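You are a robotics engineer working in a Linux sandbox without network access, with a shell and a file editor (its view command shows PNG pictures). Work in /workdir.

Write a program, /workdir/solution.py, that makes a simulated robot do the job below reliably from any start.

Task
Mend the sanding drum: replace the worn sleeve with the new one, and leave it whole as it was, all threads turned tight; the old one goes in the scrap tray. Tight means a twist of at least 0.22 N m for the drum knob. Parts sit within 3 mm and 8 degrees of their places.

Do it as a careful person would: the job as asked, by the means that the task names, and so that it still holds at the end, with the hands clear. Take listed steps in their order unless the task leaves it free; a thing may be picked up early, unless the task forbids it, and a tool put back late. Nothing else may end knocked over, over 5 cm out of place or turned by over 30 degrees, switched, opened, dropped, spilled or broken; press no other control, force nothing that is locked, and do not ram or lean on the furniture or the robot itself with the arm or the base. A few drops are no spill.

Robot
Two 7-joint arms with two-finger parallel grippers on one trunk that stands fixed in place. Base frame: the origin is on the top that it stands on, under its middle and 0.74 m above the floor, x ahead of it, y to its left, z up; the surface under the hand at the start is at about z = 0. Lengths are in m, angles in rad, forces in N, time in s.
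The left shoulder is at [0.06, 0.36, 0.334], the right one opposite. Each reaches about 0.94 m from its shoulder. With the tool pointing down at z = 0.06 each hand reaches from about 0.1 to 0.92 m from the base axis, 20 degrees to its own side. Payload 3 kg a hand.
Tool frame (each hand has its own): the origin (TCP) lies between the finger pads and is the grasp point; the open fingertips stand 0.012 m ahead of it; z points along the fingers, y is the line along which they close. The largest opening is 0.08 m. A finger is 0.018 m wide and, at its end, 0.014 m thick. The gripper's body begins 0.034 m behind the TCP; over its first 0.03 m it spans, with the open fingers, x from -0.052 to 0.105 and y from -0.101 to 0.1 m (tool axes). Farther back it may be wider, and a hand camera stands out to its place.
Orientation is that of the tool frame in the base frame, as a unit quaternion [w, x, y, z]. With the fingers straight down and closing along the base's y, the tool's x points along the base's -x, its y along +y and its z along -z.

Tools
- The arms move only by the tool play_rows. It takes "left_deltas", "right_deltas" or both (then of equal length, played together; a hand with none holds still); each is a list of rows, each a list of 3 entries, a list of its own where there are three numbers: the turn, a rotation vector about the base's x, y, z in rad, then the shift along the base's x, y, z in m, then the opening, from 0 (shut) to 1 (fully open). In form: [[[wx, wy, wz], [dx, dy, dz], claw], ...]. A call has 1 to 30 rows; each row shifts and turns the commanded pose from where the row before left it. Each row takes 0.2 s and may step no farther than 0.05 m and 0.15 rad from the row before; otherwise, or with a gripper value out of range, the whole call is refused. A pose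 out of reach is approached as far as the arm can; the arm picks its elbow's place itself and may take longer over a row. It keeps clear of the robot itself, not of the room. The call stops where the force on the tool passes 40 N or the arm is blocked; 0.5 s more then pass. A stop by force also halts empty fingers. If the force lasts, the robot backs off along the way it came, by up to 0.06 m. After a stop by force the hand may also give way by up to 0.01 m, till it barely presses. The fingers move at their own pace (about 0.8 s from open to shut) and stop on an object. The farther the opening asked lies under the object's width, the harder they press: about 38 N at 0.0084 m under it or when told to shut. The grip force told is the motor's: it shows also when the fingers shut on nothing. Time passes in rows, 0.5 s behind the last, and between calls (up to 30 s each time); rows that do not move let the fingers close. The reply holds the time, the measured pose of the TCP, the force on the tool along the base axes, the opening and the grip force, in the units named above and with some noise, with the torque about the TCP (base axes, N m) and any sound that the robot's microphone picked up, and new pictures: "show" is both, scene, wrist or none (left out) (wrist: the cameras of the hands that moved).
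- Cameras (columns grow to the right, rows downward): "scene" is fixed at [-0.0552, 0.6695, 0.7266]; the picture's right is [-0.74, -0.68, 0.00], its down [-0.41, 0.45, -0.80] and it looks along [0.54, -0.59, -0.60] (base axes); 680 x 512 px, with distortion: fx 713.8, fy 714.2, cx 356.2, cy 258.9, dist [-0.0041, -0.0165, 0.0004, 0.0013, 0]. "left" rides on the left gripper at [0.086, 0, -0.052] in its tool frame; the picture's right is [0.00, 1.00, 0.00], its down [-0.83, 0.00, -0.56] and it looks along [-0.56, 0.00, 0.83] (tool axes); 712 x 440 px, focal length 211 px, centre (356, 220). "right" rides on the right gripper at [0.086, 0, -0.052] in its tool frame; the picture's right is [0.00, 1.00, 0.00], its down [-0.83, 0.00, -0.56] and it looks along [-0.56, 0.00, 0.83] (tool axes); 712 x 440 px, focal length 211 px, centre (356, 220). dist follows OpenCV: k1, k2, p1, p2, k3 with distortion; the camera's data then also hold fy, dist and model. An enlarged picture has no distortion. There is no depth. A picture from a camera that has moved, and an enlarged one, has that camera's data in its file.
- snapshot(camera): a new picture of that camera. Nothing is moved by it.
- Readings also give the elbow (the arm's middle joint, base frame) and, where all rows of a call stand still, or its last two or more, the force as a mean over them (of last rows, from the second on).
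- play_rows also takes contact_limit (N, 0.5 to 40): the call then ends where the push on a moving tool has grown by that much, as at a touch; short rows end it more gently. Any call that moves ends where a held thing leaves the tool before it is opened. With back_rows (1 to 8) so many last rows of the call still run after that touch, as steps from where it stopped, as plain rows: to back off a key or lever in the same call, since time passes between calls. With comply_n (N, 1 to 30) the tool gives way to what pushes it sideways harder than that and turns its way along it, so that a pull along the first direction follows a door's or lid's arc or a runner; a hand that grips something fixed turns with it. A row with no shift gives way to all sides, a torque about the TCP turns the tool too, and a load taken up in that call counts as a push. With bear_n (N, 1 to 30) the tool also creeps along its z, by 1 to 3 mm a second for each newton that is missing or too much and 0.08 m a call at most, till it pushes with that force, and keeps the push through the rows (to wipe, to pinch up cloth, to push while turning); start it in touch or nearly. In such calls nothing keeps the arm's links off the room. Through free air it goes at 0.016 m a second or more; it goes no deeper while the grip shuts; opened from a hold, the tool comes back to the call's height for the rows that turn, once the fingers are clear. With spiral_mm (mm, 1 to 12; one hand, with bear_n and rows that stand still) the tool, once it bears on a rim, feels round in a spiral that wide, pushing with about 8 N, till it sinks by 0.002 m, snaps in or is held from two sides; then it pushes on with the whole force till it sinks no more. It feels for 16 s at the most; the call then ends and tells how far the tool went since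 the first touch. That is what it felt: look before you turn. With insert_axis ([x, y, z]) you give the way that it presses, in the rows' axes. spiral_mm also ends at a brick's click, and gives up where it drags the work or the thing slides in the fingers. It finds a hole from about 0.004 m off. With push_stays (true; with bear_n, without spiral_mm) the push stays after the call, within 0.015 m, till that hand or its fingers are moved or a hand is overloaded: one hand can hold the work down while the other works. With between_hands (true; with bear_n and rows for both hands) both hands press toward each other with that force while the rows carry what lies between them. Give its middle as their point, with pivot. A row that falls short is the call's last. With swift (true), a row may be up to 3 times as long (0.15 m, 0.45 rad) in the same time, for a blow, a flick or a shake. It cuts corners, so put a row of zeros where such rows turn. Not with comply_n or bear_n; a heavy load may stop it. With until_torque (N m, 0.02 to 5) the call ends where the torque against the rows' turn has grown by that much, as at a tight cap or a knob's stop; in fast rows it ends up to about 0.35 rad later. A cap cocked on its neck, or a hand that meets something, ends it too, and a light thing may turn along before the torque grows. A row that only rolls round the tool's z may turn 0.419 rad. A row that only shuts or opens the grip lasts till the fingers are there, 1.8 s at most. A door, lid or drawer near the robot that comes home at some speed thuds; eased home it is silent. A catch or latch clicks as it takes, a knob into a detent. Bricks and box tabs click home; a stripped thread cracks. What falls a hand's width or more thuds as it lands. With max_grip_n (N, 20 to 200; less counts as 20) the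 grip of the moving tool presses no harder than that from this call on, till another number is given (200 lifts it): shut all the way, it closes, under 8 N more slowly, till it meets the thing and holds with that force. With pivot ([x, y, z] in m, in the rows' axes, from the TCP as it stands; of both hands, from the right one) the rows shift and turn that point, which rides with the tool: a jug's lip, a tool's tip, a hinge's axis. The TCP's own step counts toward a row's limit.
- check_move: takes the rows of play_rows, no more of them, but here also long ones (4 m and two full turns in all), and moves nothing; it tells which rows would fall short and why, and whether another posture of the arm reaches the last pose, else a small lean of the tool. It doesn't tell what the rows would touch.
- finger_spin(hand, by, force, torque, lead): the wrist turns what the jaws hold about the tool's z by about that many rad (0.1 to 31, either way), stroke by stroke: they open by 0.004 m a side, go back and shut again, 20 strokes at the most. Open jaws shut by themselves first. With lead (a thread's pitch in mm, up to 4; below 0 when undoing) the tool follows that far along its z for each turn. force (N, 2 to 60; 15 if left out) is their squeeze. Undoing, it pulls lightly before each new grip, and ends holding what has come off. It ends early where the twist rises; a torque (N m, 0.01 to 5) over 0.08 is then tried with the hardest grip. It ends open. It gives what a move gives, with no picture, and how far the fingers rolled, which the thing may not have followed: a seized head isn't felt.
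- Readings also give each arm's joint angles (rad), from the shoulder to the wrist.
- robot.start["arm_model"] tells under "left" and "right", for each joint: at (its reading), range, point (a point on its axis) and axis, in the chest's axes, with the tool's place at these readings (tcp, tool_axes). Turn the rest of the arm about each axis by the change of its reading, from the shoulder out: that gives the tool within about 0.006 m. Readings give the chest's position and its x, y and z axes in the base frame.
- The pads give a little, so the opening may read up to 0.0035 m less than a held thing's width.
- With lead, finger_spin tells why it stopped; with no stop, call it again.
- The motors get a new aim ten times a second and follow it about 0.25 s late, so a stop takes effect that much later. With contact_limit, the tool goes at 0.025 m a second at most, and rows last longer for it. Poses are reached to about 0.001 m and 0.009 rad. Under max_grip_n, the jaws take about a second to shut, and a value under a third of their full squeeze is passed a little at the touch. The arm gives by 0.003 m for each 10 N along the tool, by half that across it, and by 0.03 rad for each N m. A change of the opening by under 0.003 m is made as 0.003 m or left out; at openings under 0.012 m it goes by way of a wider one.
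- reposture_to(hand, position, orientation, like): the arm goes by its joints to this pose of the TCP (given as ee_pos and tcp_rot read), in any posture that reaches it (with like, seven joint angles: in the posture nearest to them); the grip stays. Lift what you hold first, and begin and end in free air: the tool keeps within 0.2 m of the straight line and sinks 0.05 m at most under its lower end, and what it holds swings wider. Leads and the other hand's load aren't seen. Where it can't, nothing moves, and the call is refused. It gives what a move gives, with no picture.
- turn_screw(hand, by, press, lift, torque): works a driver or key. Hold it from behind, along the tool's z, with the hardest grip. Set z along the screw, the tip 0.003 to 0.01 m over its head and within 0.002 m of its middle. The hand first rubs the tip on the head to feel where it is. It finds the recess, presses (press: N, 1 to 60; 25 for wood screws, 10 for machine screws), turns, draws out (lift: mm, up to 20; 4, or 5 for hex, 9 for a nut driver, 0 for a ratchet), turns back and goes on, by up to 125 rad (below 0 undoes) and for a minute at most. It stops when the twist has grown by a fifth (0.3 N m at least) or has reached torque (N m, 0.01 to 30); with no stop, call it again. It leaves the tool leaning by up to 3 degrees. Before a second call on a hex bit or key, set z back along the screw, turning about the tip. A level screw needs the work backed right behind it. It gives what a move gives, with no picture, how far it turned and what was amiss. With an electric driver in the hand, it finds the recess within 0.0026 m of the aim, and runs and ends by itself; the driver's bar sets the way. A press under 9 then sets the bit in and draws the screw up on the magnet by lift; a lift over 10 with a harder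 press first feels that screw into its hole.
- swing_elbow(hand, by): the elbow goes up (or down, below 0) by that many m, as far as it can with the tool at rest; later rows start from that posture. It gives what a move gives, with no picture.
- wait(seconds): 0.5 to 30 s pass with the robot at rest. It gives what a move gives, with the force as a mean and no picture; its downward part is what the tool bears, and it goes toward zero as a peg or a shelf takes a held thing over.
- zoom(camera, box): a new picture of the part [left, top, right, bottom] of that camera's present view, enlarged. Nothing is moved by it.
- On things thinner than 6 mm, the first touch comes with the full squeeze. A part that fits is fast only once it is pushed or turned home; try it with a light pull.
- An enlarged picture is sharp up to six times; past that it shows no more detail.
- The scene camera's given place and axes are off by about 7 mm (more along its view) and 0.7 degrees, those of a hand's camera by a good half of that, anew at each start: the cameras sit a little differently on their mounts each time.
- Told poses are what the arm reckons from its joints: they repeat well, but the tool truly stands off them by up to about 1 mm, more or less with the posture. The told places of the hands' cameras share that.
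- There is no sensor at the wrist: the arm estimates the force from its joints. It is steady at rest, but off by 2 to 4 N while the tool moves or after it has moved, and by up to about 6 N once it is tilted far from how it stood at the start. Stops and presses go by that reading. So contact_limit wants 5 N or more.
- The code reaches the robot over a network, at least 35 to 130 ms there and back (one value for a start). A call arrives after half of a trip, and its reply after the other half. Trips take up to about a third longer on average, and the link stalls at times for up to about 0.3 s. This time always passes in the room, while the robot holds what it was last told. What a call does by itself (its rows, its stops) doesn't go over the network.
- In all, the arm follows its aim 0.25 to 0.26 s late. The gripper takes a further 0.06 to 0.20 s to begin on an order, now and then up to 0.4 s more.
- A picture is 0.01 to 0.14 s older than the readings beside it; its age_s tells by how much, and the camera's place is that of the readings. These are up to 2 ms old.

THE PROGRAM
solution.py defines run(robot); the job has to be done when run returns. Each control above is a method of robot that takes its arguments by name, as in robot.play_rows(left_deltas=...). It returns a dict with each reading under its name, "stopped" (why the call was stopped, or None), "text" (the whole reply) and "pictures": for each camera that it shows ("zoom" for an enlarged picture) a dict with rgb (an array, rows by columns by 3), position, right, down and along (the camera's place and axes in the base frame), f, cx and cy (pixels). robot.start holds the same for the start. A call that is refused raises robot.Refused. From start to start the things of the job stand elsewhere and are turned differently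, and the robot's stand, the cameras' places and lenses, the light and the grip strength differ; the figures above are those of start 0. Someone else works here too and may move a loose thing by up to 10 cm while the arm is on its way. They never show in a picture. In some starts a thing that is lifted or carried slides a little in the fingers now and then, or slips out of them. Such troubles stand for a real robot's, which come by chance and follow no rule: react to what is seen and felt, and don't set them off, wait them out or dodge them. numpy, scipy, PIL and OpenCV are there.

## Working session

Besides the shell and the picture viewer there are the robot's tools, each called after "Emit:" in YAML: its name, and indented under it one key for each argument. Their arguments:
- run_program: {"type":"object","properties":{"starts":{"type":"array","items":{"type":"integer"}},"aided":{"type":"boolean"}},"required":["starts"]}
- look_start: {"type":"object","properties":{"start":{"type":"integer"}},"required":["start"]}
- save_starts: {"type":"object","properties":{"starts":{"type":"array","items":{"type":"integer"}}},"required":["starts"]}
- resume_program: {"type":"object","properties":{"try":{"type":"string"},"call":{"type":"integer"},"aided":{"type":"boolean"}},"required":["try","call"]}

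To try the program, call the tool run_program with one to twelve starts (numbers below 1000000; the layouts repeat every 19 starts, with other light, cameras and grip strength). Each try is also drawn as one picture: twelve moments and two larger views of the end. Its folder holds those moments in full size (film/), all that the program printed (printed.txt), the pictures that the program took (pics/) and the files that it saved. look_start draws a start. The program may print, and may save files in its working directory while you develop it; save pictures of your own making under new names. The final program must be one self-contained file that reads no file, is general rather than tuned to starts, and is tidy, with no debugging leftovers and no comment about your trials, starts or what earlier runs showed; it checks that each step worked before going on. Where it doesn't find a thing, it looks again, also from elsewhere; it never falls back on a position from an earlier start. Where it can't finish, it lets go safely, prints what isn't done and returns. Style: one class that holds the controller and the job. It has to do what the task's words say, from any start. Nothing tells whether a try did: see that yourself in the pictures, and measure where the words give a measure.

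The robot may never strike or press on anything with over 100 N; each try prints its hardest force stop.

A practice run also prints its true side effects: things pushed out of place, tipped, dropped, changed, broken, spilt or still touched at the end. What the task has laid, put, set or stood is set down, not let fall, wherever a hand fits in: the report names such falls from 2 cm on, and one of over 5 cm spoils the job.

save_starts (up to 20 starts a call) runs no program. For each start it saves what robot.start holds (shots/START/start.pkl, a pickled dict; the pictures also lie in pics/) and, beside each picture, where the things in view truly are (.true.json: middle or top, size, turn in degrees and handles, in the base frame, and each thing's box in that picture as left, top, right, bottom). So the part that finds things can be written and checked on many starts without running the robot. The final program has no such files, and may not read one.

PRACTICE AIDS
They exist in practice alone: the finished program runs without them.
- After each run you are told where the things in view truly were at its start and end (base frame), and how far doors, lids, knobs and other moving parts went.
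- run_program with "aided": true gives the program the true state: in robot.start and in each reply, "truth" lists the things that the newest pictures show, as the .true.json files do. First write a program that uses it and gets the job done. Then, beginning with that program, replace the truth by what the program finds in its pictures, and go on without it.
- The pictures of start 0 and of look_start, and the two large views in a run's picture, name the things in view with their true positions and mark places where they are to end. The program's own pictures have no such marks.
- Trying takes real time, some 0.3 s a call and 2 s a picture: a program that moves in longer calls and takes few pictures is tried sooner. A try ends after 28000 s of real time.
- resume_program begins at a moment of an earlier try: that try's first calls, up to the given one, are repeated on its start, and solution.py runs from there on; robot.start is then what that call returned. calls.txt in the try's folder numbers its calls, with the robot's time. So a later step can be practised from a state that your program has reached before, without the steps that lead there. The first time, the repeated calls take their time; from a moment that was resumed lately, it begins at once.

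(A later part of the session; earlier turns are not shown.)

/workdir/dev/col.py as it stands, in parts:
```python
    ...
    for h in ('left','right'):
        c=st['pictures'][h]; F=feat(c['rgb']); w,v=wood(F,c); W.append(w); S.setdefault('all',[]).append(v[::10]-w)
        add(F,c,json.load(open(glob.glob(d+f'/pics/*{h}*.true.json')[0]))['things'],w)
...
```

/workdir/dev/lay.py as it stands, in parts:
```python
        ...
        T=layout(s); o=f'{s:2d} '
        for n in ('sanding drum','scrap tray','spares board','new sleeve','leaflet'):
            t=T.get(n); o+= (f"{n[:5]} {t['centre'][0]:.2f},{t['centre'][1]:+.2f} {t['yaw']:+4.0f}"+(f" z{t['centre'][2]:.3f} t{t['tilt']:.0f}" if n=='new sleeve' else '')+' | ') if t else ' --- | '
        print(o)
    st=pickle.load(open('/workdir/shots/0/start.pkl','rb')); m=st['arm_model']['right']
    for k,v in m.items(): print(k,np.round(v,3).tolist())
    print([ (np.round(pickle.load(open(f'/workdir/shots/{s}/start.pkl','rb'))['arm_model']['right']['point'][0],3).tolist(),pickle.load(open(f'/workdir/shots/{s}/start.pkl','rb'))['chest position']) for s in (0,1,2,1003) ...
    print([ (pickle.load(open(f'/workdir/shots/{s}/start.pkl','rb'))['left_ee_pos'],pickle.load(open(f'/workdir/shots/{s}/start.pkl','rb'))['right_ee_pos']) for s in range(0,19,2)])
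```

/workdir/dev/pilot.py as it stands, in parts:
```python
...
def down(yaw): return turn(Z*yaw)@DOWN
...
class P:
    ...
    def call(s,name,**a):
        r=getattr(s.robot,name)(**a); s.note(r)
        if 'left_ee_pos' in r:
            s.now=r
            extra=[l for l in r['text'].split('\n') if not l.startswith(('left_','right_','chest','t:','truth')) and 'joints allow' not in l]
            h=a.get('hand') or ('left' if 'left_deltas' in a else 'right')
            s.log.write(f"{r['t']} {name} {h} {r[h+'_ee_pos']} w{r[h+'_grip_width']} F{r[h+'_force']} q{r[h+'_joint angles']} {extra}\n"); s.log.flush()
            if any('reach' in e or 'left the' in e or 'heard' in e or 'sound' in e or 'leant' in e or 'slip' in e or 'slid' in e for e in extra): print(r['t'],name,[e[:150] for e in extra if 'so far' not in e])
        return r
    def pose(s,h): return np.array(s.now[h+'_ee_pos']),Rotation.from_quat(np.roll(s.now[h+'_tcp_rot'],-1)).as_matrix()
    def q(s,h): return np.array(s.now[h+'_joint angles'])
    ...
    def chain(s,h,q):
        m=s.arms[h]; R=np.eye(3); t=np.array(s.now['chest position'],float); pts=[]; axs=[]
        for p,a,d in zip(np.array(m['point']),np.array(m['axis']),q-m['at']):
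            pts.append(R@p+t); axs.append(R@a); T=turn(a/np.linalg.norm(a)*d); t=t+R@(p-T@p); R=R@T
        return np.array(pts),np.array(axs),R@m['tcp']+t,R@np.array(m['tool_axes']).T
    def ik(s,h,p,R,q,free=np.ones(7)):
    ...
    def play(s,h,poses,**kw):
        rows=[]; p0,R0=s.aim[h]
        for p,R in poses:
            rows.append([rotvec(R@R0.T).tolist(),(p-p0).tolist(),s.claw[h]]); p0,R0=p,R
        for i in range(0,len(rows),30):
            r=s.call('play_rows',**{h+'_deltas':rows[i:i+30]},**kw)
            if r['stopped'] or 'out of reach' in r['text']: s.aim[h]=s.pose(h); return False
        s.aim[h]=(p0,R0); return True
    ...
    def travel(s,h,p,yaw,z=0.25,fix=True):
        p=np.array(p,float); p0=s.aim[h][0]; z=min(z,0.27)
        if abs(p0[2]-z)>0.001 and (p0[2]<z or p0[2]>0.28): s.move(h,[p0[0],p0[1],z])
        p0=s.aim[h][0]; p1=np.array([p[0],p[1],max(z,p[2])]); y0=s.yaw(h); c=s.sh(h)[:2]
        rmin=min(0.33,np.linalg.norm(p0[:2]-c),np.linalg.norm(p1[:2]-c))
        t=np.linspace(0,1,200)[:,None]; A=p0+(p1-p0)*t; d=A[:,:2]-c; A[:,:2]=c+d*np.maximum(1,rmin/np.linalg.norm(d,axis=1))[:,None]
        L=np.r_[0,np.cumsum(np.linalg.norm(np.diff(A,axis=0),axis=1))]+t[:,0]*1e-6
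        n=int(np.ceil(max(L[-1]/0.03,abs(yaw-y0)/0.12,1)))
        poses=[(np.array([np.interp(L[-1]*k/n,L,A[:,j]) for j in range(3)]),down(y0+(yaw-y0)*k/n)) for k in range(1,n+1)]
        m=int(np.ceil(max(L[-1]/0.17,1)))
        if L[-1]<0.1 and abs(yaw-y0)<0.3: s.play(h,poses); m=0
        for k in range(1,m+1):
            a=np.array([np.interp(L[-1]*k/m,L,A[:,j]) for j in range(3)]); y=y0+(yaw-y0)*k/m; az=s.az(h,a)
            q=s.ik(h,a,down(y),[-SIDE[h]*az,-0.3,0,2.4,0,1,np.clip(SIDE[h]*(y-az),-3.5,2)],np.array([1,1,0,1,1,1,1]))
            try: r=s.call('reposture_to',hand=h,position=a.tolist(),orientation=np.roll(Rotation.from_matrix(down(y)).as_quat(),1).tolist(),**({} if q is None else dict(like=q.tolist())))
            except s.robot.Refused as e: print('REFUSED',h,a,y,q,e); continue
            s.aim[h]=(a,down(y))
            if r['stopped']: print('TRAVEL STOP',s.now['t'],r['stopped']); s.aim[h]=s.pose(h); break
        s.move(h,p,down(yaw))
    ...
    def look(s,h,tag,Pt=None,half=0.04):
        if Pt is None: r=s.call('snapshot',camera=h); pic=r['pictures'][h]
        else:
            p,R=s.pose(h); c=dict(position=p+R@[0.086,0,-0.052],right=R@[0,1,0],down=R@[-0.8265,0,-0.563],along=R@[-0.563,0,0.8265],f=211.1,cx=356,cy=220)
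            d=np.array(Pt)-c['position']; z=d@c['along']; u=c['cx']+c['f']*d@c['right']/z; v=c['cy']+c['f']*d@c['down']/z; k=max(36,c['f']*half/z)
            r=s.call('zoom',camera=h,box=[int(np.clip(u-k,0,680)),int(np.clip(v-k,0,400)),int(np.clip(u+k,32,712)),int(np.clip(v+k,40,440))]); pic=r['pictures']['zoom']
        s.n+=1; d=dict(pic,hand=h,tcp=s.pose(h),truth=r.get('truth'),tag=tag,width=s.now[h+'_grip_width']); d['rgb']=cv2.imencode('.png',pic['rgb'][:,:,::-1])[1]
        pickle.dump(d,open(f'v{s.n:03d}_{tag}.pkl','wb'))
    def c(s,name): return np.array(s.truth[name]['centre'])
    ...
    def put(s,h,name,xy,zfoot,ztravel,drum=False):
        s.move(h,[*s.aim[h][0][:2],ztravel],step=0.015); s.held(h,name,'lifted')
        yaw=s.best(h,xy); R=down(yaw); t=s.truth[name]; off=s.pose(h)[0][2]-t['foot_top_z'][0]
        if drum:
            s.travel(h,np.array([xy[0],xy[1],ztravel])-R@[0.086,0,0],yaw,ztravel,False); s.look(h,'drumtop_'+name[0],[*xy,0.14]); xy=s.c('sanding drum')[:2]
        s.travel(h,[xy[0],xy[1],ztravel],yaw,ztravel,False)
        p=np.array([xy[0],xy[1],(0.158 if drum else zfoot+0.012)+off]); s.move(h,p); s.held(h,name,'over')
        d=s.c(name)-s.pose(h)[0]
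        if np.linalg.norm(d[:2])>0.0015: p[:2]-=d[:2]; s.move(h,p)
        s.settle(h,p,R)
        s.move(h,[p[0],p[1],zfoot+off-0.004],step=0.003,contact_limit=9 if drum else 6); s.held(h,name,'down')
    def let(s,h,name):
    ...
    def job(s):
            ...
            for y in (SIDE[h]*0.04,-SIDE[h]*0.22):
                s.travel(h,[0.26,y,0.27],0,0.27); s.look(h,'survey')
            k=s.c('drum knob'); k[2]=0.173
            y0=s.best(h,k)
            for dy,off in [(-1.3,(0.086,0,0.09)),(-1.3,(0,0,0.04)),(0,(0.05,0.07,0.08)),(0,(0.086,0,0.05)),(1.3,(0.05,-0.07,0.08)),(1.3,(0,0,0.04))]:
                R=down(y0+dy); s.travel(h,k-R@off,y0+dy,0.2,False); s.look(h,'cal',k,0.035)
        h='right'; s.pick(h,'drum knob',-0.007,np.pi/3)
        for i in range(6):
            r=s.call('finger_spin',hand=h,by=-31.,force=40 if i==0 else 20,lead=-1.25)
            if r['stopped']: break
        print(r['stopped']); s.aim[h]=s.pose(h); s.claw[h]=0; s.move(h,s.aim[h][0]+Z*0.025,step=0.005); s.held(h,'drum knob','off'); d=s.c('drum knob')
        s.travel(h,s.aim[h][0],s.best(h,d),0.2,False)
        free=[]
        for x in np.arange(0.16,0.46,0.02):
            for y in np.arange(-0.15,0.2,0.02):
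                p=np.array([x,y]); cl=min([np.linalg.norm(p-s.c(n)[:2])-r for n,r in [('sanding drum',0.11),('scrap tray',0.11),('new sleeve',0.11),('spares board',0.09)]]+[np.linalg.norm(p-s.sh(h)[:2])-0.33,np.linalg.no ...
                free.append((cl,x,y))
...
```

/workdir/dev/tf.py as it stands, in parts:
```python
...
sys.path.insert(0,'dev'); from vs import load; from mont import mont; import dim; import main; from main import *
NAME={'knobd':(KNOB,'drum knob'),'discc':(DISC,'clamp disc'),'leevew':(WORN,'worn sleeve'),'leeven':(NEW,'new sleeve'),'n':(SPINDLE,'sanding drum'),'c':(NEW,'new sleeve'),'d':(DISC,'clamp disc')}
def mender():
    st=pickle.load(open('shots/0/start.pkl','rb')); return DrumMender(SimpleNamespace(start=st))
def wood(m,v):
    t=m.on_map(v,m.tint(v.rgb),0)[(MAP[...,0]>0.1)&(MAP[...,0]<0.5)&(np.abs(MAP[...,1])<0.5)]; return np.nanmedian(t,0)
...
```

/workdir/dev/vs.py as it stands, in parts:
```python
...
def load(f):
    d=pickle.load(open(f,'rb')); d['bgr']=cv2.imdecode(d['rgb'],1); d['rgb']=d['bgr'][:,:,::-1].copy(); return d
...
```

View /workdir/dev/t.png

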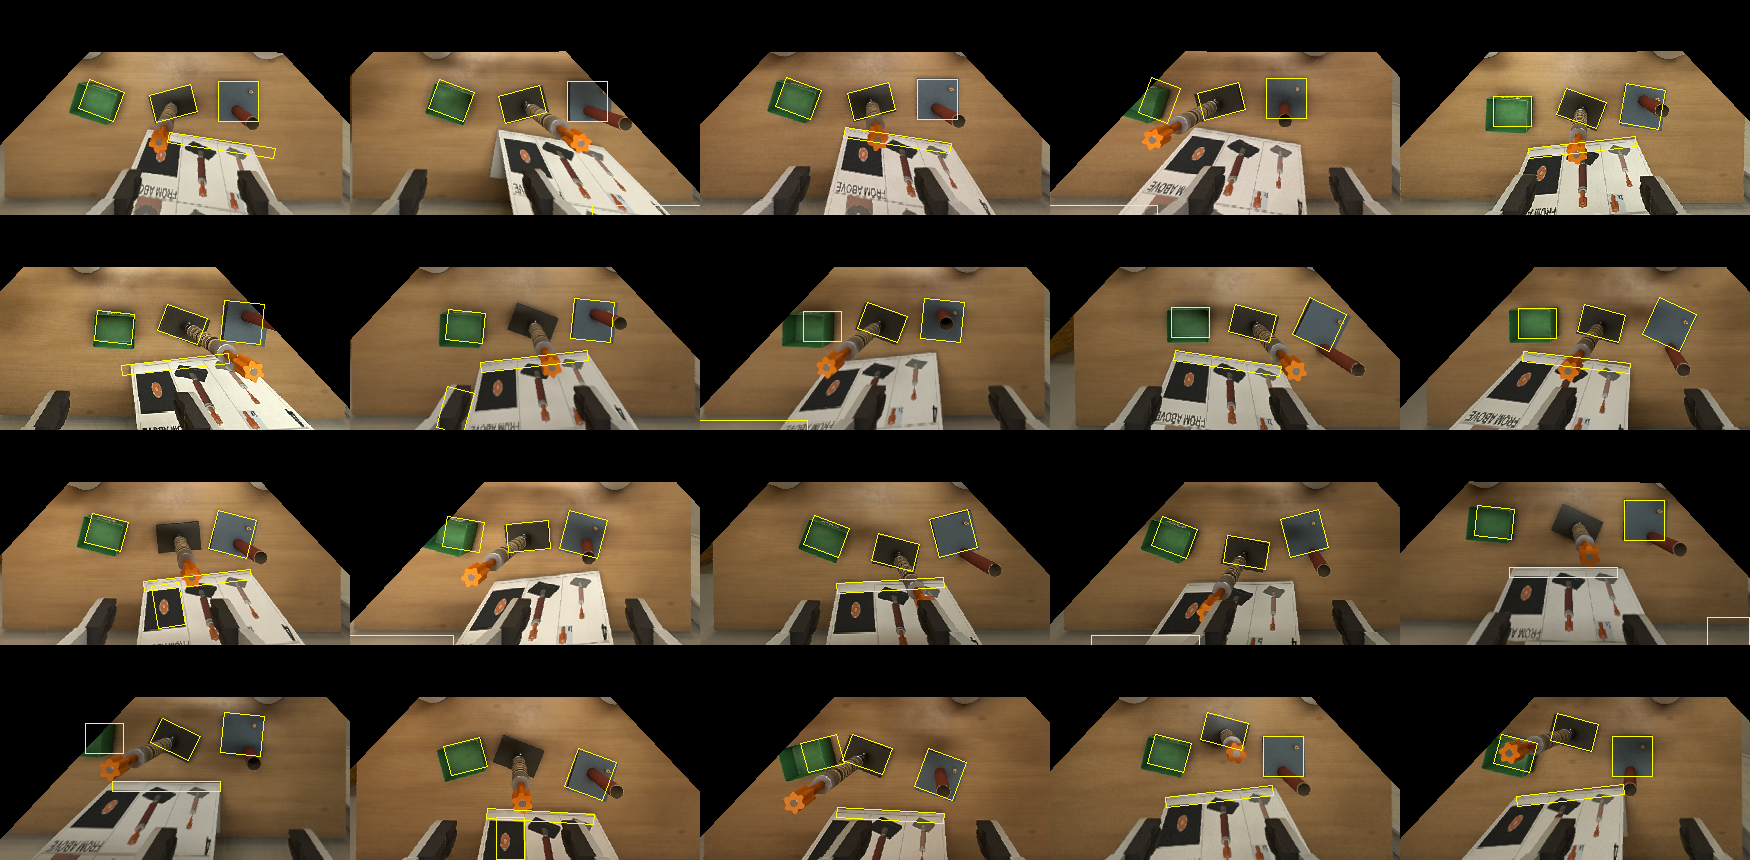

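```bash
cd /workdir && cat > dev/main.py <<'EOF'
"""Mend a sanding drum: swap its worn sleeve for the new one and screw it together again.

Poses are 4x4 matrices in the base frame. A part's pose lies at its middle, with z along its axis.
"""
from functools import partial
from itertools import product
from types import SimpleNamespace

import cv2
import numpy as np
from scipy.optimize import least_squares
from scipy.spatial import cKDTree
from scipy.spatial.transform import Rotation

X, Y, Z = np.eye(3)
DOWN = np.diag([-1.0, 1.0, -1.0])
SIDE = {'left': 1, 'right': -1}
KNOB, DISC, WORN, NEW, SPINDLE = 'knob', 'clamp disc', 'worn sleeve', 'new sleeve', 'spindle'
LEAFLET, BASE, TRAY, BOARD = 'leaflet', 'drum base', 'scrap tray', 'spares board'
DRUM, TABLE = 'drum', 'table'

# prisms: (radius, depth of six lobes, low z, high z, radius of a ring on the end faces)
# seat: height of the middle on the drum; grasp: z of the grasp point; squeeze: most grip force
# rests: (tilt at rest, greatest tilt from which it falls there); hue: least share of its own colour
SLEEVE = dict(prisms=[(0.021, 0, -0.038, 0.038, 0.0193)], seat=0.09, grasp=0.031, squeeze=20,
              rests=[(0, 0.25), (np.pi / 2, np.pi)])
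PARTS = {
    KNOB: SimpleNamespace(prisms=[(0.0171, 0.0028, 0.0045, 0.0185, 0.007), (0.009, 0, -0.0185, 0.0045, 0.004)],
                          seat=0.1545, grasp=0.0115, squeeze=200, hue=0.4,
                          rests=[(0, 0.15), (1.25, 2.05), (np.pi, np.pi)]),
    DISC: SimpleNamespace(prisms=[(0.0217, 0, -0.004, 0.004, 0.0048)], seat=0.132, grasp=0.0092, squeeze=200,
                          hue=0.45, rests=[(0, 0.9), (0.4, 0.9), (1.3, np.pi)]),
    WORN: SimpleNamespace(hue=0.33, **SLEEVE),
    NEW: SimpleNamespace(hue=0.05, **SLEEVE),
    SPINDLE: SimpleNamespace(prisms=[(0.004, 0, 0.025, 0.0495, 0.003), (0.019, 0, -0.048, 0.025, 0.0173)],
                             seat=0.1, hue=0.4, rests=[]),
}
# Length, width and height; of the leaflet, the strip along its foot.
FIXTURES = {LEAFLET: (0.43, 0.04, 0), BASE: (0.17, 0.11, 0.012), TRAY: (0.15, 0.12, 0.035), BOARD: (0.16, 0.16, 0.009)}
TRAY_FLOOR = 0.004
STUD_TOP = 0.15
PITCH_MM = 1.25
TIGHT = 0.35        # twist given to the knob, N m
OPENING = 0.066     # between the open fingers
HOVER = 0.06        # height over a grasp from which the part is looked at
HEADROOM = 0.28     # greatest height of the TCP
BARRED = 100        # cost of a pose that can't be taken
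ROUNDS = 14         # most goes at one step of the job
SCALE = 4000        # pixels per metre in a close-up
CELL = 0.004        # cell size of the map of the table


def unit(vector):
    return vector / np.maximum(np.linalg.norm(vector, axis=-1, keepdims=True), 1e-12)


def wrap(angle):
    return (angle + np.pi) % (2 * np.pi) - np.pi


def turn(vector):
    return Rotation.from_rotvec(vector).as_matrix()


def angles(rotation):
    return Rotation.from_matrix(rotation).as_rotvec()


def frame(position, rotation=np.eye(3)):
    pose = np.zeros(np.broadcast_shapes(np.shape(position)[:-1], rotation.shape[:-2]) + (4, 4))
    pose[..., :3, :3], pose[..., :3, 3], pose[..., 3, 3] = rotation, position, 1
    return pose


def apply(pose, points):
    """Points moved by the pose; with several poses, by each of them."""
    if np.ndim(points) == 1:
        return pose[..., :3, :3] @ points + pose[..., :3, 3]
    return points @ np.swapaxes(pose[..., :3, :3], -1, -2) + pose[..., None, :3, 3]


def raised(pose, height):
    return frame(Z * height) @ pose


def tilt(pose):
    return np.arccos(np.clip(pose[..., 2, 2], -1, 1))


def yaw(tool):
    return np.arctan2(-tool[..., 0, 1], tool[..., 1, 1])


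def righting(axis):
    """The shortest turn that takes the axis to the vertical."""
    return turn(unit(np.cross(axis, Z) + 1e-9 * X) * np.arccos(np.clip(axis[2], -1, 1)))


def headings(count, first=0.0):
    return turn(np.outer(first + np.arange(count) * 2 * np.pi / count, Z))


def attitudes(turns, leans):
    """Tool orientations: pointing down, leant about its y by each lean, then turned by each turn."""
    return (turns[:, None] @ turn(np.outer(leans, Y)) @ DOWN).reshape(-1, 3, 3)


def grid(xs, ys, zs):
    return np.array(list(product(xs, ys, zs)), float)


def balls(points, radius):
    return np.c_[points, np.full(len(points), radius)]


MAP = np.stack(np.meshgrid(np.arange(-0.1, 0.76, CELL), np.arange(-0.7, 0.7, CELL), 0, indexing='ij'), -1)[:, :, 0]
# The open hand as balls in the tool frame: fingertips, which may graze, fingers, body, camera and wrist.
HAND = np.vstack([
    balls(grid((-0.009, 0.009), (-0.047, -0.033, 0.033, 0.047), [0.012]), -0.002),
    balls(grid((-0.009, 0.009), (-0.049, -0.034, 0.034, 0.049), (0, -0.012)), 0.001),
    balls(grid((-0.009, 0.009), (-0.06, 0.06), [-0.024]), 0.001),
    balls(grid(np.linspace(-0.052, 0.035, 4), np.linspace(-0.1, 0.1, 9), (-0.034, -0.07, -0.105)), 0.002),
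    balls(grid((0.07, 0.105), (-0.04, 0, 0.04), (-0.034, -0.08)), 0.002),
    balls(grid([0], [0], (-0.14, -0.2, -0.25)), 0.055),
])


class DrumMender:
    """Controller and job. A step that goes wrong raises RuntimeError and is taken up again."""

    def __init__(self, robot):
        self.robot = robot
        self.now = dict(robot.start)
        self.arms = robot.start['arm_model']
        self.random = np.random.default_rng(0)
        self.hand = 'right'
        self.claw = {hand: 1.0 for hand in SIDE}
        self.camera = {hand: self.as_view(robot.start['pictures'][hand], np.linalg.inv(self.tool(hand)))
                       for hand in SIDE}
        self.mount = {hand: np.eye(4) for hand in SIDE}     # correction of each camera's place
        self.wood = {}                                      # colour of the table in each camera
        self.fixtures = {}
        self.parts = {}                                     # poses of the parts that lie at a known place
        self.held = None
        self.hold = None                                    # pose of the held part in the tool frame
        self.setbacks = 0

    # ------------------------------------------------------------------ readings and arm model

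    def call(self, control, **arguments):
        reply = getattr(self.robot, control)(**arguments)
        self.now.update(reply)
        return reply

    def tool(self, hand=None):
        hand = hand or self.hand
        rotation = Rotation.from_quat(np.roll(self.now[hand + '_tcp_rot'], -1)).as_matrix()
        return frame(self.now[hand + '_ee_pos'], rotation)

    def width(self):
        return self.now[self.hand + '_grip_width']

    def shoulder(self, hand):
        return np.add(self.arms[hand]['point'][0], self.now['chest position'])[:2]

    def chain(self, hand, joints):
        """Joint points, joint axes and tool pose for each row of joint angles."""
        arm = self.arms[hand]
        pose = frame(np.tile(self.now['chest position'], (len(joints), 1)))
        points, axes = [], []
        for point, axis, angle in zip(np.array(arm['point']), unit(np.array(arm['axis'])), (joints - arm['at']).T):
            points.append(apply(pose, point))
            axes.append(pose[:, :3, :3] @ axis)
            rotation = turn(np.outer(angle, axis))
            pose = pose @ frame(point - rotation @ point, rotation)
        return np.stack(points, 1), np.stack(axes, 1), pose @ frame(arm['tcp'], np.transpose(arm['tool_axes']))

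    def solve(self, hand, tools, joints=None):
        """Joint angles for the tool poses, elbow up and upper arm unrolled, and whether each is reached."""
        low, high = np.transpose(self.arms[hand]['range'])
        if joints is None:
            bearing = np.angle((apply(tools, -0.2 * Z)[:, :2] - self.shoulder(hand)) @ [1, 1j])
            middle = (low[6] + high[6]) / 2
            joints = np.tile([0, -0.2, 0, 2.3, 0, 1.0, 0], (len(tools), 1))
            joints[:, 0] = -SIDE[hand] * bearing
            joints[:, 6] = middle + wrap(SIDE[hand] * (yaw(tools) - bearing) - middle)
        for _ in range(16):
            points, axes, at = self.chain(hand, joints)
            miss = np.c_[tools[:, :3, 3] - at[:, :3, 3],
                         0.3 * angles(tools[:, :3, :3] @ np.swapaxes(at[:, :3, :3], 1, 2))]
            slope = np.dstack([np.cross(axes, at[:, None, :3, 3] - points), 0.3 * axes])
            slope[:, 2] = 0
            step = (slope @ np.linalg.solve(np.swapaxes(slope, 1, 2) @ slope + 1e-4 * np.eye(6), miss[..., None]))[..., 0]
            joints = np.clip(joints + step / np.maximum(1, np.abs(step).max(1, keepdims=True) / 0.4), low, high)
        return joints, np.linalg.norm(miss, axis=1) < 0.002

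    # ------------------------------------------------------------------ room to move

    def leaflet_face(self):
        """Frame at the middle of the leaflet's foot: y out of its face, z up along it."""
        return self.fixtures[LEAFLET] @ frame(Y * FIXTURES[LEAFLET][1] / 2, turn(X * np.pi / 6))

    def obstacles(self, hand):
        """Blocks and cylinders, as (pose, half sizes, whether round)."""
        other = self.tool('left' if hand == 'right' else 'right')
        found = [(frame([*self.shoulder(side), 0]), (0.135, 0.135, 0.42 if side == hand else 0.7), True) for side in SIDE]
        found += [(np.eye(4), (0.09, 0.09, 1), True), (frame(apply(other, -0.14 * Z)), (0.13, 0.13, 0.16), True)]
        for name, pose in self.fixtures.items():
            length, width, height = FIXTURES[name]
            if name == LEAFLET:
                found.append((self.leaflet_face() @ frame([0, -0.1, 0.153]), (length / 2, 0.1, 0.153), False))
                found.append((frame(X * (pose[0, 3] + 1.18)), (1, 2, 2), False))
            elif name == TRAY:
                for side in (-0.5, 0.5):
                    found.append((pose @ frame(X * side * length), (0.004, width / 2, height), False))
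                    found.append((pose @ frame(Y * side * width), (length / 2, 0.004, height), False))
            else:
                found.append((pose, (length / 2, width / 2, height), False))
        for name, pose in self.parts.items():
            for radius, lobe, low, high, _ in PARTS[name].prisms:
                found.append((pose @ frame(Z * (low + high) / 2), (radius + lobe, radius + lobe, (high - low) / 2), True))
        return found

    def gaps(self, hand, points):
        """Distances of the points from each obstacle, along a new first axis."""
        gaps = []
        for pose, half, is_round in self.obstacles(hand):
            x, y, z = np.moveaxis(np.abs(apply(np.linalg.inv(pose), points)), -1, 0)
            if is_round:
                x, y = np.hypot(x, y), 0 * y
            over = np.stack([x - half[0], y - half[1], z - half[2]])
            gaps.append(np.linalg.norm(np.maximum(over, 0), axis=0) + np.minimum(over.max(axis=0), 0))
        return np.array(gaps)

    @staticmethod
    def rims(name):
        """Points round the edges of the part, in its own frame."""
        return np.vstack([headings(24)[:, :, 0] * (radius + lobe / 2) + Z * z
                          for radius, lobe, low, high, _ in PARTS[name].prisms for z in (low, high)])

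    def foot(self, name, pose):
        """How far the part reaches below its middle."""
        return -np.min(self.rims(name) @ pose[2, :3])

    def rate(self, hand, tools, seeds=None, laden=False):
        """Cost of each tool pose, by how near it comes to obstacles and joint limits; and its joint angles."""
        joints, reached = self.solve(hand, tools, seeds)
        low, high = np.transpose(self.arms[hand]['range'])
        slack = np.min([*(joints - low).T, *(high - joints).T, joints[:, 3] - 0.35, joints[:, 5] - 0.1], axis=0)
        fair = reached & (slack > 0.1) & (tools[:, 2, 3] < HEADROOM + 0.001)
        costs = np.full(len(tools), 10.0 * BARRED)
        if fair.any():
            body = np.vstack([HAND, balls(apply(self.hold, self.rims(self.held)[::2]), 0.002)]) if laden else HAND
            links = self.chain(hand, joints[fair])[0]
            forearm = links[:, 5:6] + (links[:, 3:4] - links[:, 5:6]) * [[0], [0.3]]
            points = np.hstack([apply(tools[fair], body[:, :3]), forearm])
            gaps = (np.vstack([self.gaps(hand, points), points[None, ..., 2]]) - np.r_[body[:, 3], 0.065, 0.065]).min(axis=2)
            costs[fair] = (2 * np.exp(-np.maximum(gaps, 0) / 0.01).sum(axis=0) + 2 * np.exp(-slack[fair] / 0.2)
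                           + BARRED * (gaps.min(axis=0) < 0))
        return costs, joints

    def rate_descent(self, hand, tools, height):
        """Like rate, for poses that are entered from that height above. After setbacks the choice varies."""
        costs, joints = self.rate(hand, tools)
        for share in (0.5, 1):
            fair = costs < BARRED
            if fair.any():
                costs[fair] = np.maximum(costs[fair], self.rate(hand, raised(tools[fair], share * height), joints[fair])[0])
        return costs + self.random.uniform(0, 0.4 * self.setbacks, len(tools)), joints

    # ------------------------------------------------------------------ moving

    def play(self, rows, **options):
        """Play (turn, shift) rows with the working hand; tells whether they were stopped."""
        rows = [[list(map(float, spin)), list(map(float, shift)), self.claw[self.hand]] for spin, shift in rows]
        return self.after_move(self.call('play_rows', **{self.hand + '_deltas': rows}, **options))

    def after_move(self, reply):
        stopped = reply['stopped'] or ''
        if self.held and (self.width() < 0.012 or 'left the tool' in stopped):
            name, self.held = self.held, None
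            raise RuntimeError(f'the {name} slipped out of the fingers')
        return bool(stopped)

    def move(self, goal, touch=None):
        """Go straight to the pose. With touch (N) it stops at that push, and tells whether it did."""
        start = self.tool()
        spin, shift = angles(goal[:3, :3] @ start[:3, :3].T), goal[:3, 3] - start[:3, 3]
        count = int(np.clip(max(np.linalg.norm(shift) / (0.004 if touch else 0.02), np.linalg.norm(spin) / 0.1), 0, 29)) + 1
        stopped = self.play([(spin / count, shift / count)] * count, **({'contact_limit': touch} if touch else {}))
        if not (stopped and touch) and np.linalg.norm(self.tool()[:3, 3] - goal[:3, 3]) > 0.008:
            raise RuntimeError('the hand did not get where it was sent')
        return stopped

    def settle(self, goal, touch=None):
        """Like move, but corrects what the arm falls short."""
        for _ in range(4):
            miss = np.linalg.inv(goal) @ self.tool()
            if np.linalg.norm(miss[:3, 3]) < 0.0004 and np.linalg.norm(angles(miss[:3, :3])) < 0.005:
                break
            if self.move(goal, touch):
                return True
        return False

    def grip(self, opening, **options):
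        self.claw[self.hand] = opening / 0.08
        self.play([(0 * Z, 0 * Z)] * 2, **options)

    def travel(self, goal):
        """Go up as far as clears everything, across with the wrist well out from the shoulder, and down."""
        hand, start = self.hand, self.tool()
        first, last = np.array(self.now[hand + '_joint angles']), self.solve(hand, goal[None])[0][0]
        share = np.linspace(0, 1, 41)[:, None]
        seeds = first + share * (last - first)
        rotations = self.chain(hand, seeds)[2][:, :3, :3]
        rotations[-1] = goal[:3, :3]
        here, there = (apply(pose, -0.2 * Z)[:2] - self.shoulder(hand) for pose in (start, goal))
        wrist = here + share * (there - here)
        reach = np.linalg.norm(wrist, axis=1, keepdims=True)
        track = self.shoulder(hand) + wrist * np.maximum(1, min(0.35, *reach[[0, -1], 0]) / reach) + 0.2 * rotations[:, :2, 2]
        options = []
        for height in np.unique(np.minimum(max(start[2, 3], goal[2, 3]) + np.arange(0, 0.27, 0.03), HEADROOM)):
            path = frame(np.c_[track, np.full(len(track), height)], rotations)
            costs, joints = self.rate(hand, path, seeds, laden=bool(self.held))
            options.append((costs[1:].max() + 2 * height, path, joints))
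        cost, path, joints = min(options, key=lambda option: option[0])
        if cost >= BARRED:
            raise RuntimeError('there is no clear way')
        if abs(path[0, 2, 3] - start[2, 3]) > 0.003:
            self.move(raised(start, path[0, 2, 3] - start[2, 3]))
        length, change = np.linalg.norm(np.diff(track, axis=0), axis=1).sum(), np.abs(last - first)
        if length < 0.12 and change[2] < 0.15 and change.max() < 0.5:
            if goal[2, 3] < path[-1, 2, 3] - 0.003:
                self.move(path[-1])
        else:
            count = int(max(length / 0.16, change[2] / 0.25, change[4] / 0.6)) + 1
            for index in np.linspace(0, len(path) - 1, count + 1)[1:].round().astype(int):
                orientation = np.roll(Rotation.from_matrix(path[index, :3, :3]).as_quat(), 1)
                if self.after_move(self.call('reposture_to', hand=hand, position=path[index, :3, 3].tolist(),
                                             orientation=orientation.tolist(), like=joints[index].tolist())):
                    raise RuntimeError('the arm was stopped on its way')
        self.move(goal)

    def go_to_best(self, tools, prices):
        costs = self.rate(self.hand, tools, laden=bool(self.held))[0] + prices
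        costs += self.random.uniform(0, 0.2 * self.setbacks, len(tools))
        if costs.min() >= BARRED:
            raise RuntimeError('the hand has no room there')
        self.travel(tools[costs.argmin()])

    def go_look(self, target, offset, heading=None):
        """Go where the target lies at that offset in the tool frame, turned to the heading if there is room."""
        heading = yaw(self.tool()) if heading is None else heading
        rotations = attitudes(headings(24, heading), np.arange(-0.6, 0.61, 0.2))
        tools = frame(target - rotations @ offset, rotations)
        self.go_to_best(tools, 4 * (np.pi - tilt(tools)) + 0.6 * np.abs(wrap(yaw(tools) - heading)))

    def rest(self):
        """Take the working hand out to its own side."""
        x, y = self.shoulder(self.hand)
        self.go_to_best(frame([x + 0.19, y + 0.28 * SIDE[self.hand], 0.26], attitudes(headings(12), [0])), 0)

    def use(self, hand):
        if hand != self.hand:
            self.rest()
            self.hand = hand

    # ------------------------------------------------------------------ pictures

    @staticmethod
    def as_view(picture, shift):
        """A picture with the place and projection matrix of its camera, moved by shift."""
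        f = picture['f']
        lens = np.array([[f, 0, picture['cx'] - 0.5], [0, f, picture['cy'] - 0.5], [0, 0, 1]])
        axes = np.array([picture['right'], picture['down'], picture['along']])
        return SimpleNamespace(rgb=np.asarray(picture['rgb'], np.float32), lens=lens @ axes @ shift[:3, :3].T,
                               eye=apply(shift, np.array(picture['position'])))

    def picture(self, box=None):
        """A new view from the working hand's camera: the whole, or the box enlarged."""
        if box is None:
            picture = self.call('snapshot', camera=self.hand)['pictures'][self.hand]
        else:
            picture = self.call('zoom', camera=self.hand, box=box)['pictures']['zoom']
        return self.as_view(picture, self.tool() @ self.mount[self.hand] @ np.linalg.inv(self.tool()))

    @staticmethod
    def project(view, points):
        rays = (points - view.eye) @ view.lens.T
        return rays[..., :2] / np.maximum(rays[..., 2:], 1e-3)

    @staticmethod
    def tint(rgb, blur=0.7, floor=8):
        """Log ratios of red and of blue to green, and log brightness."""
        red, green, blue = np.moveaxis(np.log(cv2.GaussianBlur(rgb, (0, 0), blur) + floor), -1, 0)
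        return np.stack([red - green, blue - green, green], -1)

    def coloured(self, name, view):
        """Which pixels have the thing's colour, judged against the wood of the table."""
        red, blue, light = np.moveaxis(self.tint(view.rgb) - self.wood[self.hand], -1, 0)
        green, slate = (red < -0.42) & (blue < 0.15), (red < -0.27) & (blue > 0.33)
        grey = (red < -0.06) & (blue > 0.12) & ~green & ~slate
        return {KNOB: (red > 0.2) & (red + 0.6 * blue < 0.33), DISC: grey & (light > -0.55),
                WORN: (np.abs(red) < 0.14) & (np.abs(blue) < 0.25), NEW: red + 0.6 * blue > 0.33,
                SPINDLE: light < -0.5, LEAFLET: grey, BASE: grey & (light < 0.1), TRAY: green, BOARD: slate}[name]

    def close_up(self, target, radius):
        """Zoom in on a ball round the target; None if that is out of the picture."""
        camera, middle = self.camera[self.hand], apply(np.linalg.inv(self.tool()), target)
        size = camera.rgb.shape[1::-1]
        spot = self.project(camera, middle)
        if np.any(spot < 15) or np.any(spot + 15 > size):
            return None
        rim = self.project(camera, middle + radius * headings(12)[:, 0] @ righting(unit(middle - camera.eye)))
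        box = np.clip([rim.min(axis=0) - 4, rim.max(axis=0) + 4], 0, size)
        return self.face(self.picture(box.astype(int).ravel().tolist()), target, radius)

    def face(self, view, target, radius):
        """Warp a view to look straight at the target, and index its edges by place and direction."""
        along = unit(target - view.eye)
        right = unit(np.cross(view.lens[1], along))
        f, half = SCALE * np.linalg.norm(target - view.eye), int(radius * SCALE)
        lens = np.array([[f, 0, half], [0, f, half], [0, 0, 1]]) @ [right, np.cross(along, right), along]
        rgb = cv2.warpPerspective(view.rgb, lens @ np.linalg.inv(view.lens), (2 * half, 2 * half),
                                  borderMode=cv2.BORDER_REPLICATE)
        tint = self.tint(rgb, blur=1.2, floor=25)
        du, dv = (cv2.Sobel(tint, cv2.CV_32F, i, 1 - i) * [150, 150, 200] for i in (1, 0))
        v, u = np.nonzero(cv2.Canny(du.astype(np.int16), dv.astype(np.int16), 10, 20, L2gradient=True))
        course = 8 * np.exp(1j * np.angle(-np.sum((du[v, u] + 1j * dv[v, u]) ** 2, axis=1)))
        edges = np.vstack([np.c_[u, v, course.real, course.imag], [-99, -99, 0, 0]])
        return SimpleNamespace(rgb=rgb, lens=lens, eye=view.eye, edges=cKDTree(edges))

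    @staticmethod
    def outline(name, eye):
        """Points and directions of the part's edges that show from the eye, all in the part's frame."""
        angle = np.linspace(0, 2 * np.pi, 120, endpoint=False)
        outward = np.c_[np.cos(angle), np.sin(angle), 0 * angle]
        pieces = []
        for radius, lobe, low, high, ring in PARTS[name].prisms:
            wall = outward * (radius + lobe * np.cos(6 * angle))[:, None]
            along = unit(np.roll(wall, -1, 0) - np.roll(wall, 1, 0))
            front = np.sum(np.cross(along, Z) * (eye - wall), axis=1) > 0
            for z, shows in ((high, eye[2] > high), (low, eye[2] < low)):
                pieces.append(np.c_[wall + Z * z, along][front | shows][::1 + int(0.02 / radius)])
                if shows:
                    pieces.append(np.c_[outward * ring + Z * z, np.cross(Z, outward)][::1 + int(0.03 / ring)])
            for point in wall[front != np.roll(front, 1)]:
                pieces += [np.r_[point + Z * z, Z][None] for z in np.arange(low + 0.001, high, 0.002)]
        points, tangents = np.hsplit(np.vstack(pieces), 2)
        rays = points[:, None] + unit(eye - points)[:, None] * np.arange(0.001, 0.08, 0.002)[:, None]
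        distance, bearing = np.hypot(rays[..., 0], rays[..., 1]), np.arctan2(rays[..., 1], rays[..., 0])
        hidden = np.zeros(len(points), bool)
        for radius, lobe, low, high, _ in PARTS[name].prisms:
            inside = distance < radius + lobe * np.cos(6 * bearing) - 0.0003
            hidden |= np.any(inside & (rays[..., 2] > low) & (rays[..., 2] < high), axis=1)
        return points[~hidden], tangents[~hidden]

    def fit(self, view, name, guess, shift, lean):
        """Score (0 to 1) and pose, near the guess, at which the part's outline lies best on the view's edges."""
        spread = np.r_[shift, shift, min(shift, 0.004), lean, lean, 0.3 * (name == KNOB)]

        def posed(steps):
            steps = steps * spread
            rotations = guess[:3, :3] @ turn(steps[:, 3:] * (X + Y)) @ turn(steps[:, 3:] * Z)
            return frame(guess[:3, 3] + steps[:, :3], rotations)

        def pixels(steps, points):
            return self.project(view, apply(posed(steps), points))

        def visible(steps):
            return self.outline(name, apply(np.linalg.inv(posed(steps)[0]), view.eye))

        def match(steps, points, tangents, reach):
            at = pixels(steps, points)
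            along = unit(pixels(steps, points + 1e-4 * tangents) - at) @ [1, 1j]
            key = np.dstack([at, 8 * (along ** 2).real, 8 * (along ** 2).imag])
            gap, index = view.edges.query(key, distance_upper_bound=3 * reach)
            normal = np.dstack([-along.imag, along.real])
            miss = np.sum((view.edges.data[index % view.edges.n, :2] - at) * normal, axis=2)
            return np.exp(-0.5 * (gap / reach) ** 2), miss, normal

        def best(steps, weight, count):
            return steps[np.argsort(0.004 * np.sum(steps ** 2, axis=1) - weight.mean(axis=1))[:count]]

        steps = self.random.normal(size=(1500, 6)) * np.linspace(0, 1.3, 1500)[:, None]
        points, tangents = visible(steps[:1])
        few = 1 + len(points) // 50
        steps = best(steps, match(steps, points[::few], tangents[::few], 7)[0], 30)
        for reach, count in zip((10, 7, 7, 5, 4, 3, 3, 2.5, 2.5, 2.5), (30, 30, 20, 12, 8, 4, 2, 1, 1, 1)):
            weight, miss, normal = match(steps, points, tangents, reach)
            at = pixels(steps, points)
            slope = np.dstack([np.sum((pixels(steps + 0.01 * e, points) - at) * normal, axis=2) / 0.01 for e in np.eye(6)])
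            weighted = np.swapaxes(slope * weight[..., None], 1, 2)
            pull = weighted @ miss[..., None] - 10 * steps[..., None]
            steps = steps + np.linalg.solve(weighted @ slope + 10 * np.eye(6), pull)[..., 0]
            steps = best(steps, match(steps, points, tangents, reach)[0], count)
            if count <= 4:
                points, tangents = visible(steps[:1])
        area = np.zeros(view.rgb.shape[:2], np.uint8)
        cv2.fillConvexPoly(area, cv2.convexHull(pixels(steps, points)[0].astype(np.int32)), 1)
        own_colour = np.sum(self.coloured(name, view) * area) > PARTS[name].hue * area.sum()
        return match(steps, points, tangents, 2.5)[0].mean() * own_colour, posed(steps)[0]

    def sight(self, name, guesses, shift=0.004, lean=0.05):
        """Zoom in on where the part is guessed to be; its pose, or None if it isn't there."""
        view = self.close_up(guesses[0][:3, 3], np.linalg.norm(self.rims(name), axis=1).max() + 0.004 + 3 * shift)
        if view is None:
            return None
        fits = [self.fit(view, name, guess, shift, lean) for guess in guesses]
        for wider in (1, 2):
            score, pose = max(fits, key=lambda entry: entry[0])
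            if score < 0.7:
                fits.append(self.fit(view, name, pose if wider == 1 else guesses[0], 0.004 * wider, 0.1))
        score, pose = max(fits, key=lambda entry: entry[0])
        return pose if score > 0.5 else None

    # ------------------------------------------------------------------ the map of the table

    def on_map(self, view, image, height):
        """The image as it falls on a level plane; NaN where the view doesn't reach."""
        u, v = np.moveaxis(self.project(view, MAP + Z * height).astype(np.float32), -1, 0)
        return cv2.remap(image.astype(np.float32), u, v, cv2.INTER_NEAREST, borderValue=(np.nan,) * 3)

    def printed(self, view):
        """Map cells at which the view shows the leaflet, whose pictures are not the things themselves."""
        if LEAFLET not in self.fixtures:
            return np.zeros(MAP.shape[:2], bool)
        to_face = np.linalg.inv(self.leaflet_face())
        eye, cells = apply(to_face, view.eye), apply(to_face, MAP)
        hit = eye + (cells - eye) * eye[1] / np.maximum(eye[1] - cells[..., 1:2], 1e-6)
        return (cells[..., 1] < 0) & (np.abs(hit[..., 0]) < 0.225) & (hit[..., 2] < 0.32)

    @staticmethod
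    def contrast(marks, length, width, heading, band=0.016):
        """For each map cell: how much fuller of marks a rectangle's border is there than the band round it."""
        count = int((np.hypot(length, width) / 2 + band) / CELL)
        span = np.arange(-count, count + 1) * CELL
        x, y = np.meshgrid(span, span, indexing='ij')
        local = (x + 1j * y) * np.exp(-1j * heading)
        along, across = np.abs(local.real) - length / 2, np.abs(local.imag) - width / 2
        out = np.maximum(along, across)
        border, ring = (out <= 0) & (out > -1.5 * band), (out > 0) & (out <= band)
        ends, sides = ring & (along > across), ring & (along <= across)
        kernel = border / border.sum() - 0.5 * ends / ends.sum() - 0.5 * sides / sides.sum()
        return cv2.filter2D(marks, -1, kernel, borderType=cv2.BORDER_REPLICATE)

    def map_fixtures(self, views, names=FIXTURES):
        """Note where each fixture is that the views show well; tells which ones those were."""
        seen = []
        for name in names:
            length, width, height = FIXTURES[name]
            layers = np.array([self.on_map(view, self.coloured(name, view), 0.75 * height) for view in views])
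            if name != LEAFLET:
                layers[[self.printed(view) for view in views] & np.isfinite(layers)] = 0
            marks = (np.nansum(layers, axis=0) + 0.005) / (np.isfinite(layers).sum(axis=0) + 0.01)
            near = np.linalg.norm(MAP - self.fixtures[name][:3, 3], axis=2) < 0.16 if name in self.fixtures else 1
            found = []
            for heading in np.radians(np.arange(60, 121, 3) if name == LEAFLET else np.arange(0, 180, 5)):
                score = self.contrast(marks, length, width, heading) * near
                cell = np.unravel_index(score.argmax(), score.shape)
                found.append((score[cell], frame(MAP[cell], turn(Z * heading))))
            score, pose = max(found, key=lambda entry: entry[0])
            if score > (0.6 if name in self.fixtures else 0.4):
                self.fixtures[name] = pose
                seen.append(name)
        return seen

    def blobs(self, name, view):
        """The likeliest places of a loose part in the view."""
        marks = self.coloured(name, view).astype(np.float32)
        if name == WORN:
            light = self.tint(view.rgb, blur=0.5)[..., 2]
            rough = cv2.blur(np.abs(light - cv2.medianBlur(light, 5)), (5, 5))
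            marks *= np.clip(rough / 0.04, 0, 1) ** 2
        marks = np.nan_to_num(self.on_map(view, marks, 0.02)) * ~self.printed(view)
        score = self.contrast(marks, 0.04, 0.04, 0, band=0.03)
        for _ in range(3):
            cell = np.unravel_index(score.argmax(), score.shape)
            if score[cell] < 0.15:
                return
            near = np.linalg.norm(MAP - MAP[cell], axis=2) < 0.05
            yield np.average(MAP[near], axis=0, weights=marks[near]) + Z * 0.02
            score[near] = 0

    def resting_poses(self, name, eye, point):
        """The ways a part can lie on the table where the line of sight through the point meets it."""
        poses = []
        for lie, _ in PARTS[name].rests:
            for rotation in headings(10 if np.sin(lie) > 0.1 else 1) @ turn(Y * lie):
                height = self.foot(name, rotation) + 0.004
                poses.append(frame(eye + (point - eye) * (height - eye[2]) / (point[2] - eye[2]), rotation))
        return poses

    # ------------------------------------------------------------------ finding parts

    @staticmethod
    def on_drum(pose):
        return pose[2, 3] > 0.075

    def note(self, name, pose):
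        """Remember where a part is. What sits on the drum moves together."""
        if name != KNOB and pose[2, 2] < 0:
            pose = pose @ frame(0 * Z, DOWN)
        if tilt(pose) < 0.07:
            pose = frame(pose[:3, 3], righting(pose[:3, 2]) @ pose[:3, :3])
        self.parts[name] = raised(pose, max(0, self.foot(name, pose) - pose[2, 3]))
        if self.on_drum(pose) and tilt(pose) < 0.07:
            self.parts.setdefault(SPINDLE, frame(Z * PARTS[SPINDLE].seat))
            for other in filter(self.on_drum, self.parts.values()):
                other[:2, 3] = pose[:2, 3]

    def see(self, name):
        """Look at a part where it is thought to be, and return its pose."""
        pose = self.sight(name, [self.parts[name]])
        if pose is None:
            self.search(name)
            raise RuntimeError(f'the {name} was not where it was expected')
        self.note(name, pose)
        return self.parts[name]

    def search_drum(self, name, heading):
        """Look whether the part sits on the drum, wherever that now stands."""
        self.go_look(self.fixtures[BASE][:3, 3], [0.02, 0, 0.27], heading)
        self.map_fixtures([self.picture()], [BASE])
        seat = raised(self.fixtures[BASE], PARTS[name].seat)
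        self.go_look(self.fixtures[BASE][:3, 3] + Z * STUD_TOP, [0.06 if self.held else 0.02, 0, 0.1], heading)
        return self.sight(name, [seat, raised(seat, 0.008)], shift=0.008, lean=0.08)

    def search_table(self, name, target, heading):
        """Look whether the part lies anywhere in view from over the target."""
        self.go_look(np.array([*target, 0]), [-0.03, 0, 0.26], heading)
        view = self.picture()
        self.map_fixtures([view], [BASE, TRAY, BOARD])
        for point in self.blobs(name, view):
            pose = self.sight(name, self.resting_poses(name, view.eye, point), shift=0.008, lean=0.15)
            if pose is not None and pose[2, 3] - self.foot(name, pose) < 0.025:
                return pose
        return None

    def search(self, name):
        """Look for a part from one place after another, beginning near the hand."""
        expected = self.parts.pop(name, None)
        here, drum = self.tool()[:2, 3], self.fixtures[BASE][:2, 3]
        looks = [partial(self.search_drum, name, heading) for heading in (0, 1.3, -1.3)]
        if PARTS[name].rests:
            places = [(here, 0), (here, 1.5), (here, -1.5), (drum + [0.1, 0.3], 0.5), (drum + [0.1, -0.3], -0.5),
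                      (drum - [0.15, 0], 2.2), (drum - [0.15, 0], -2.2)]
            table = [partial(self.search_table, name, *place) for place in places]
            first = 0 if expected is not None and self.on_drum(expected) else 1
            looks = table[:first] + looks[:1] + table[first:3] + looks[1:] + table[3:]
        for look in looks:
            try:
                pose = look()
            except (RuntimeError, self.robot.Refused):
                continue
            if pose is not None:
                return self.note(name, pose)
        raise RuntimeError(f'the {name} is nowhere to be seen')

    def calibrate(self):
        """Find how the working hand's camera truly sits, from the bearings of the mounted knob."""
        hand, face = self.hand, Z * PARTS[KNOB].prisms[0][3]
        top = np.r_[self.parts[KNOB][:2, 3], PARTS[KNOB].seat] + face
        bearing = np.angle((top[:2] - self.shoulder(hand)) @ [1, 1j])
        self.mount[hand] = np.eye(4)
        to_tool, seen = [], []
        for heading, offset in ((-1.3, (0.08, 0, 0.09)), (-1.3, (0, 0, 0.045)), (0, (0.05, 0.07, 0.08)),
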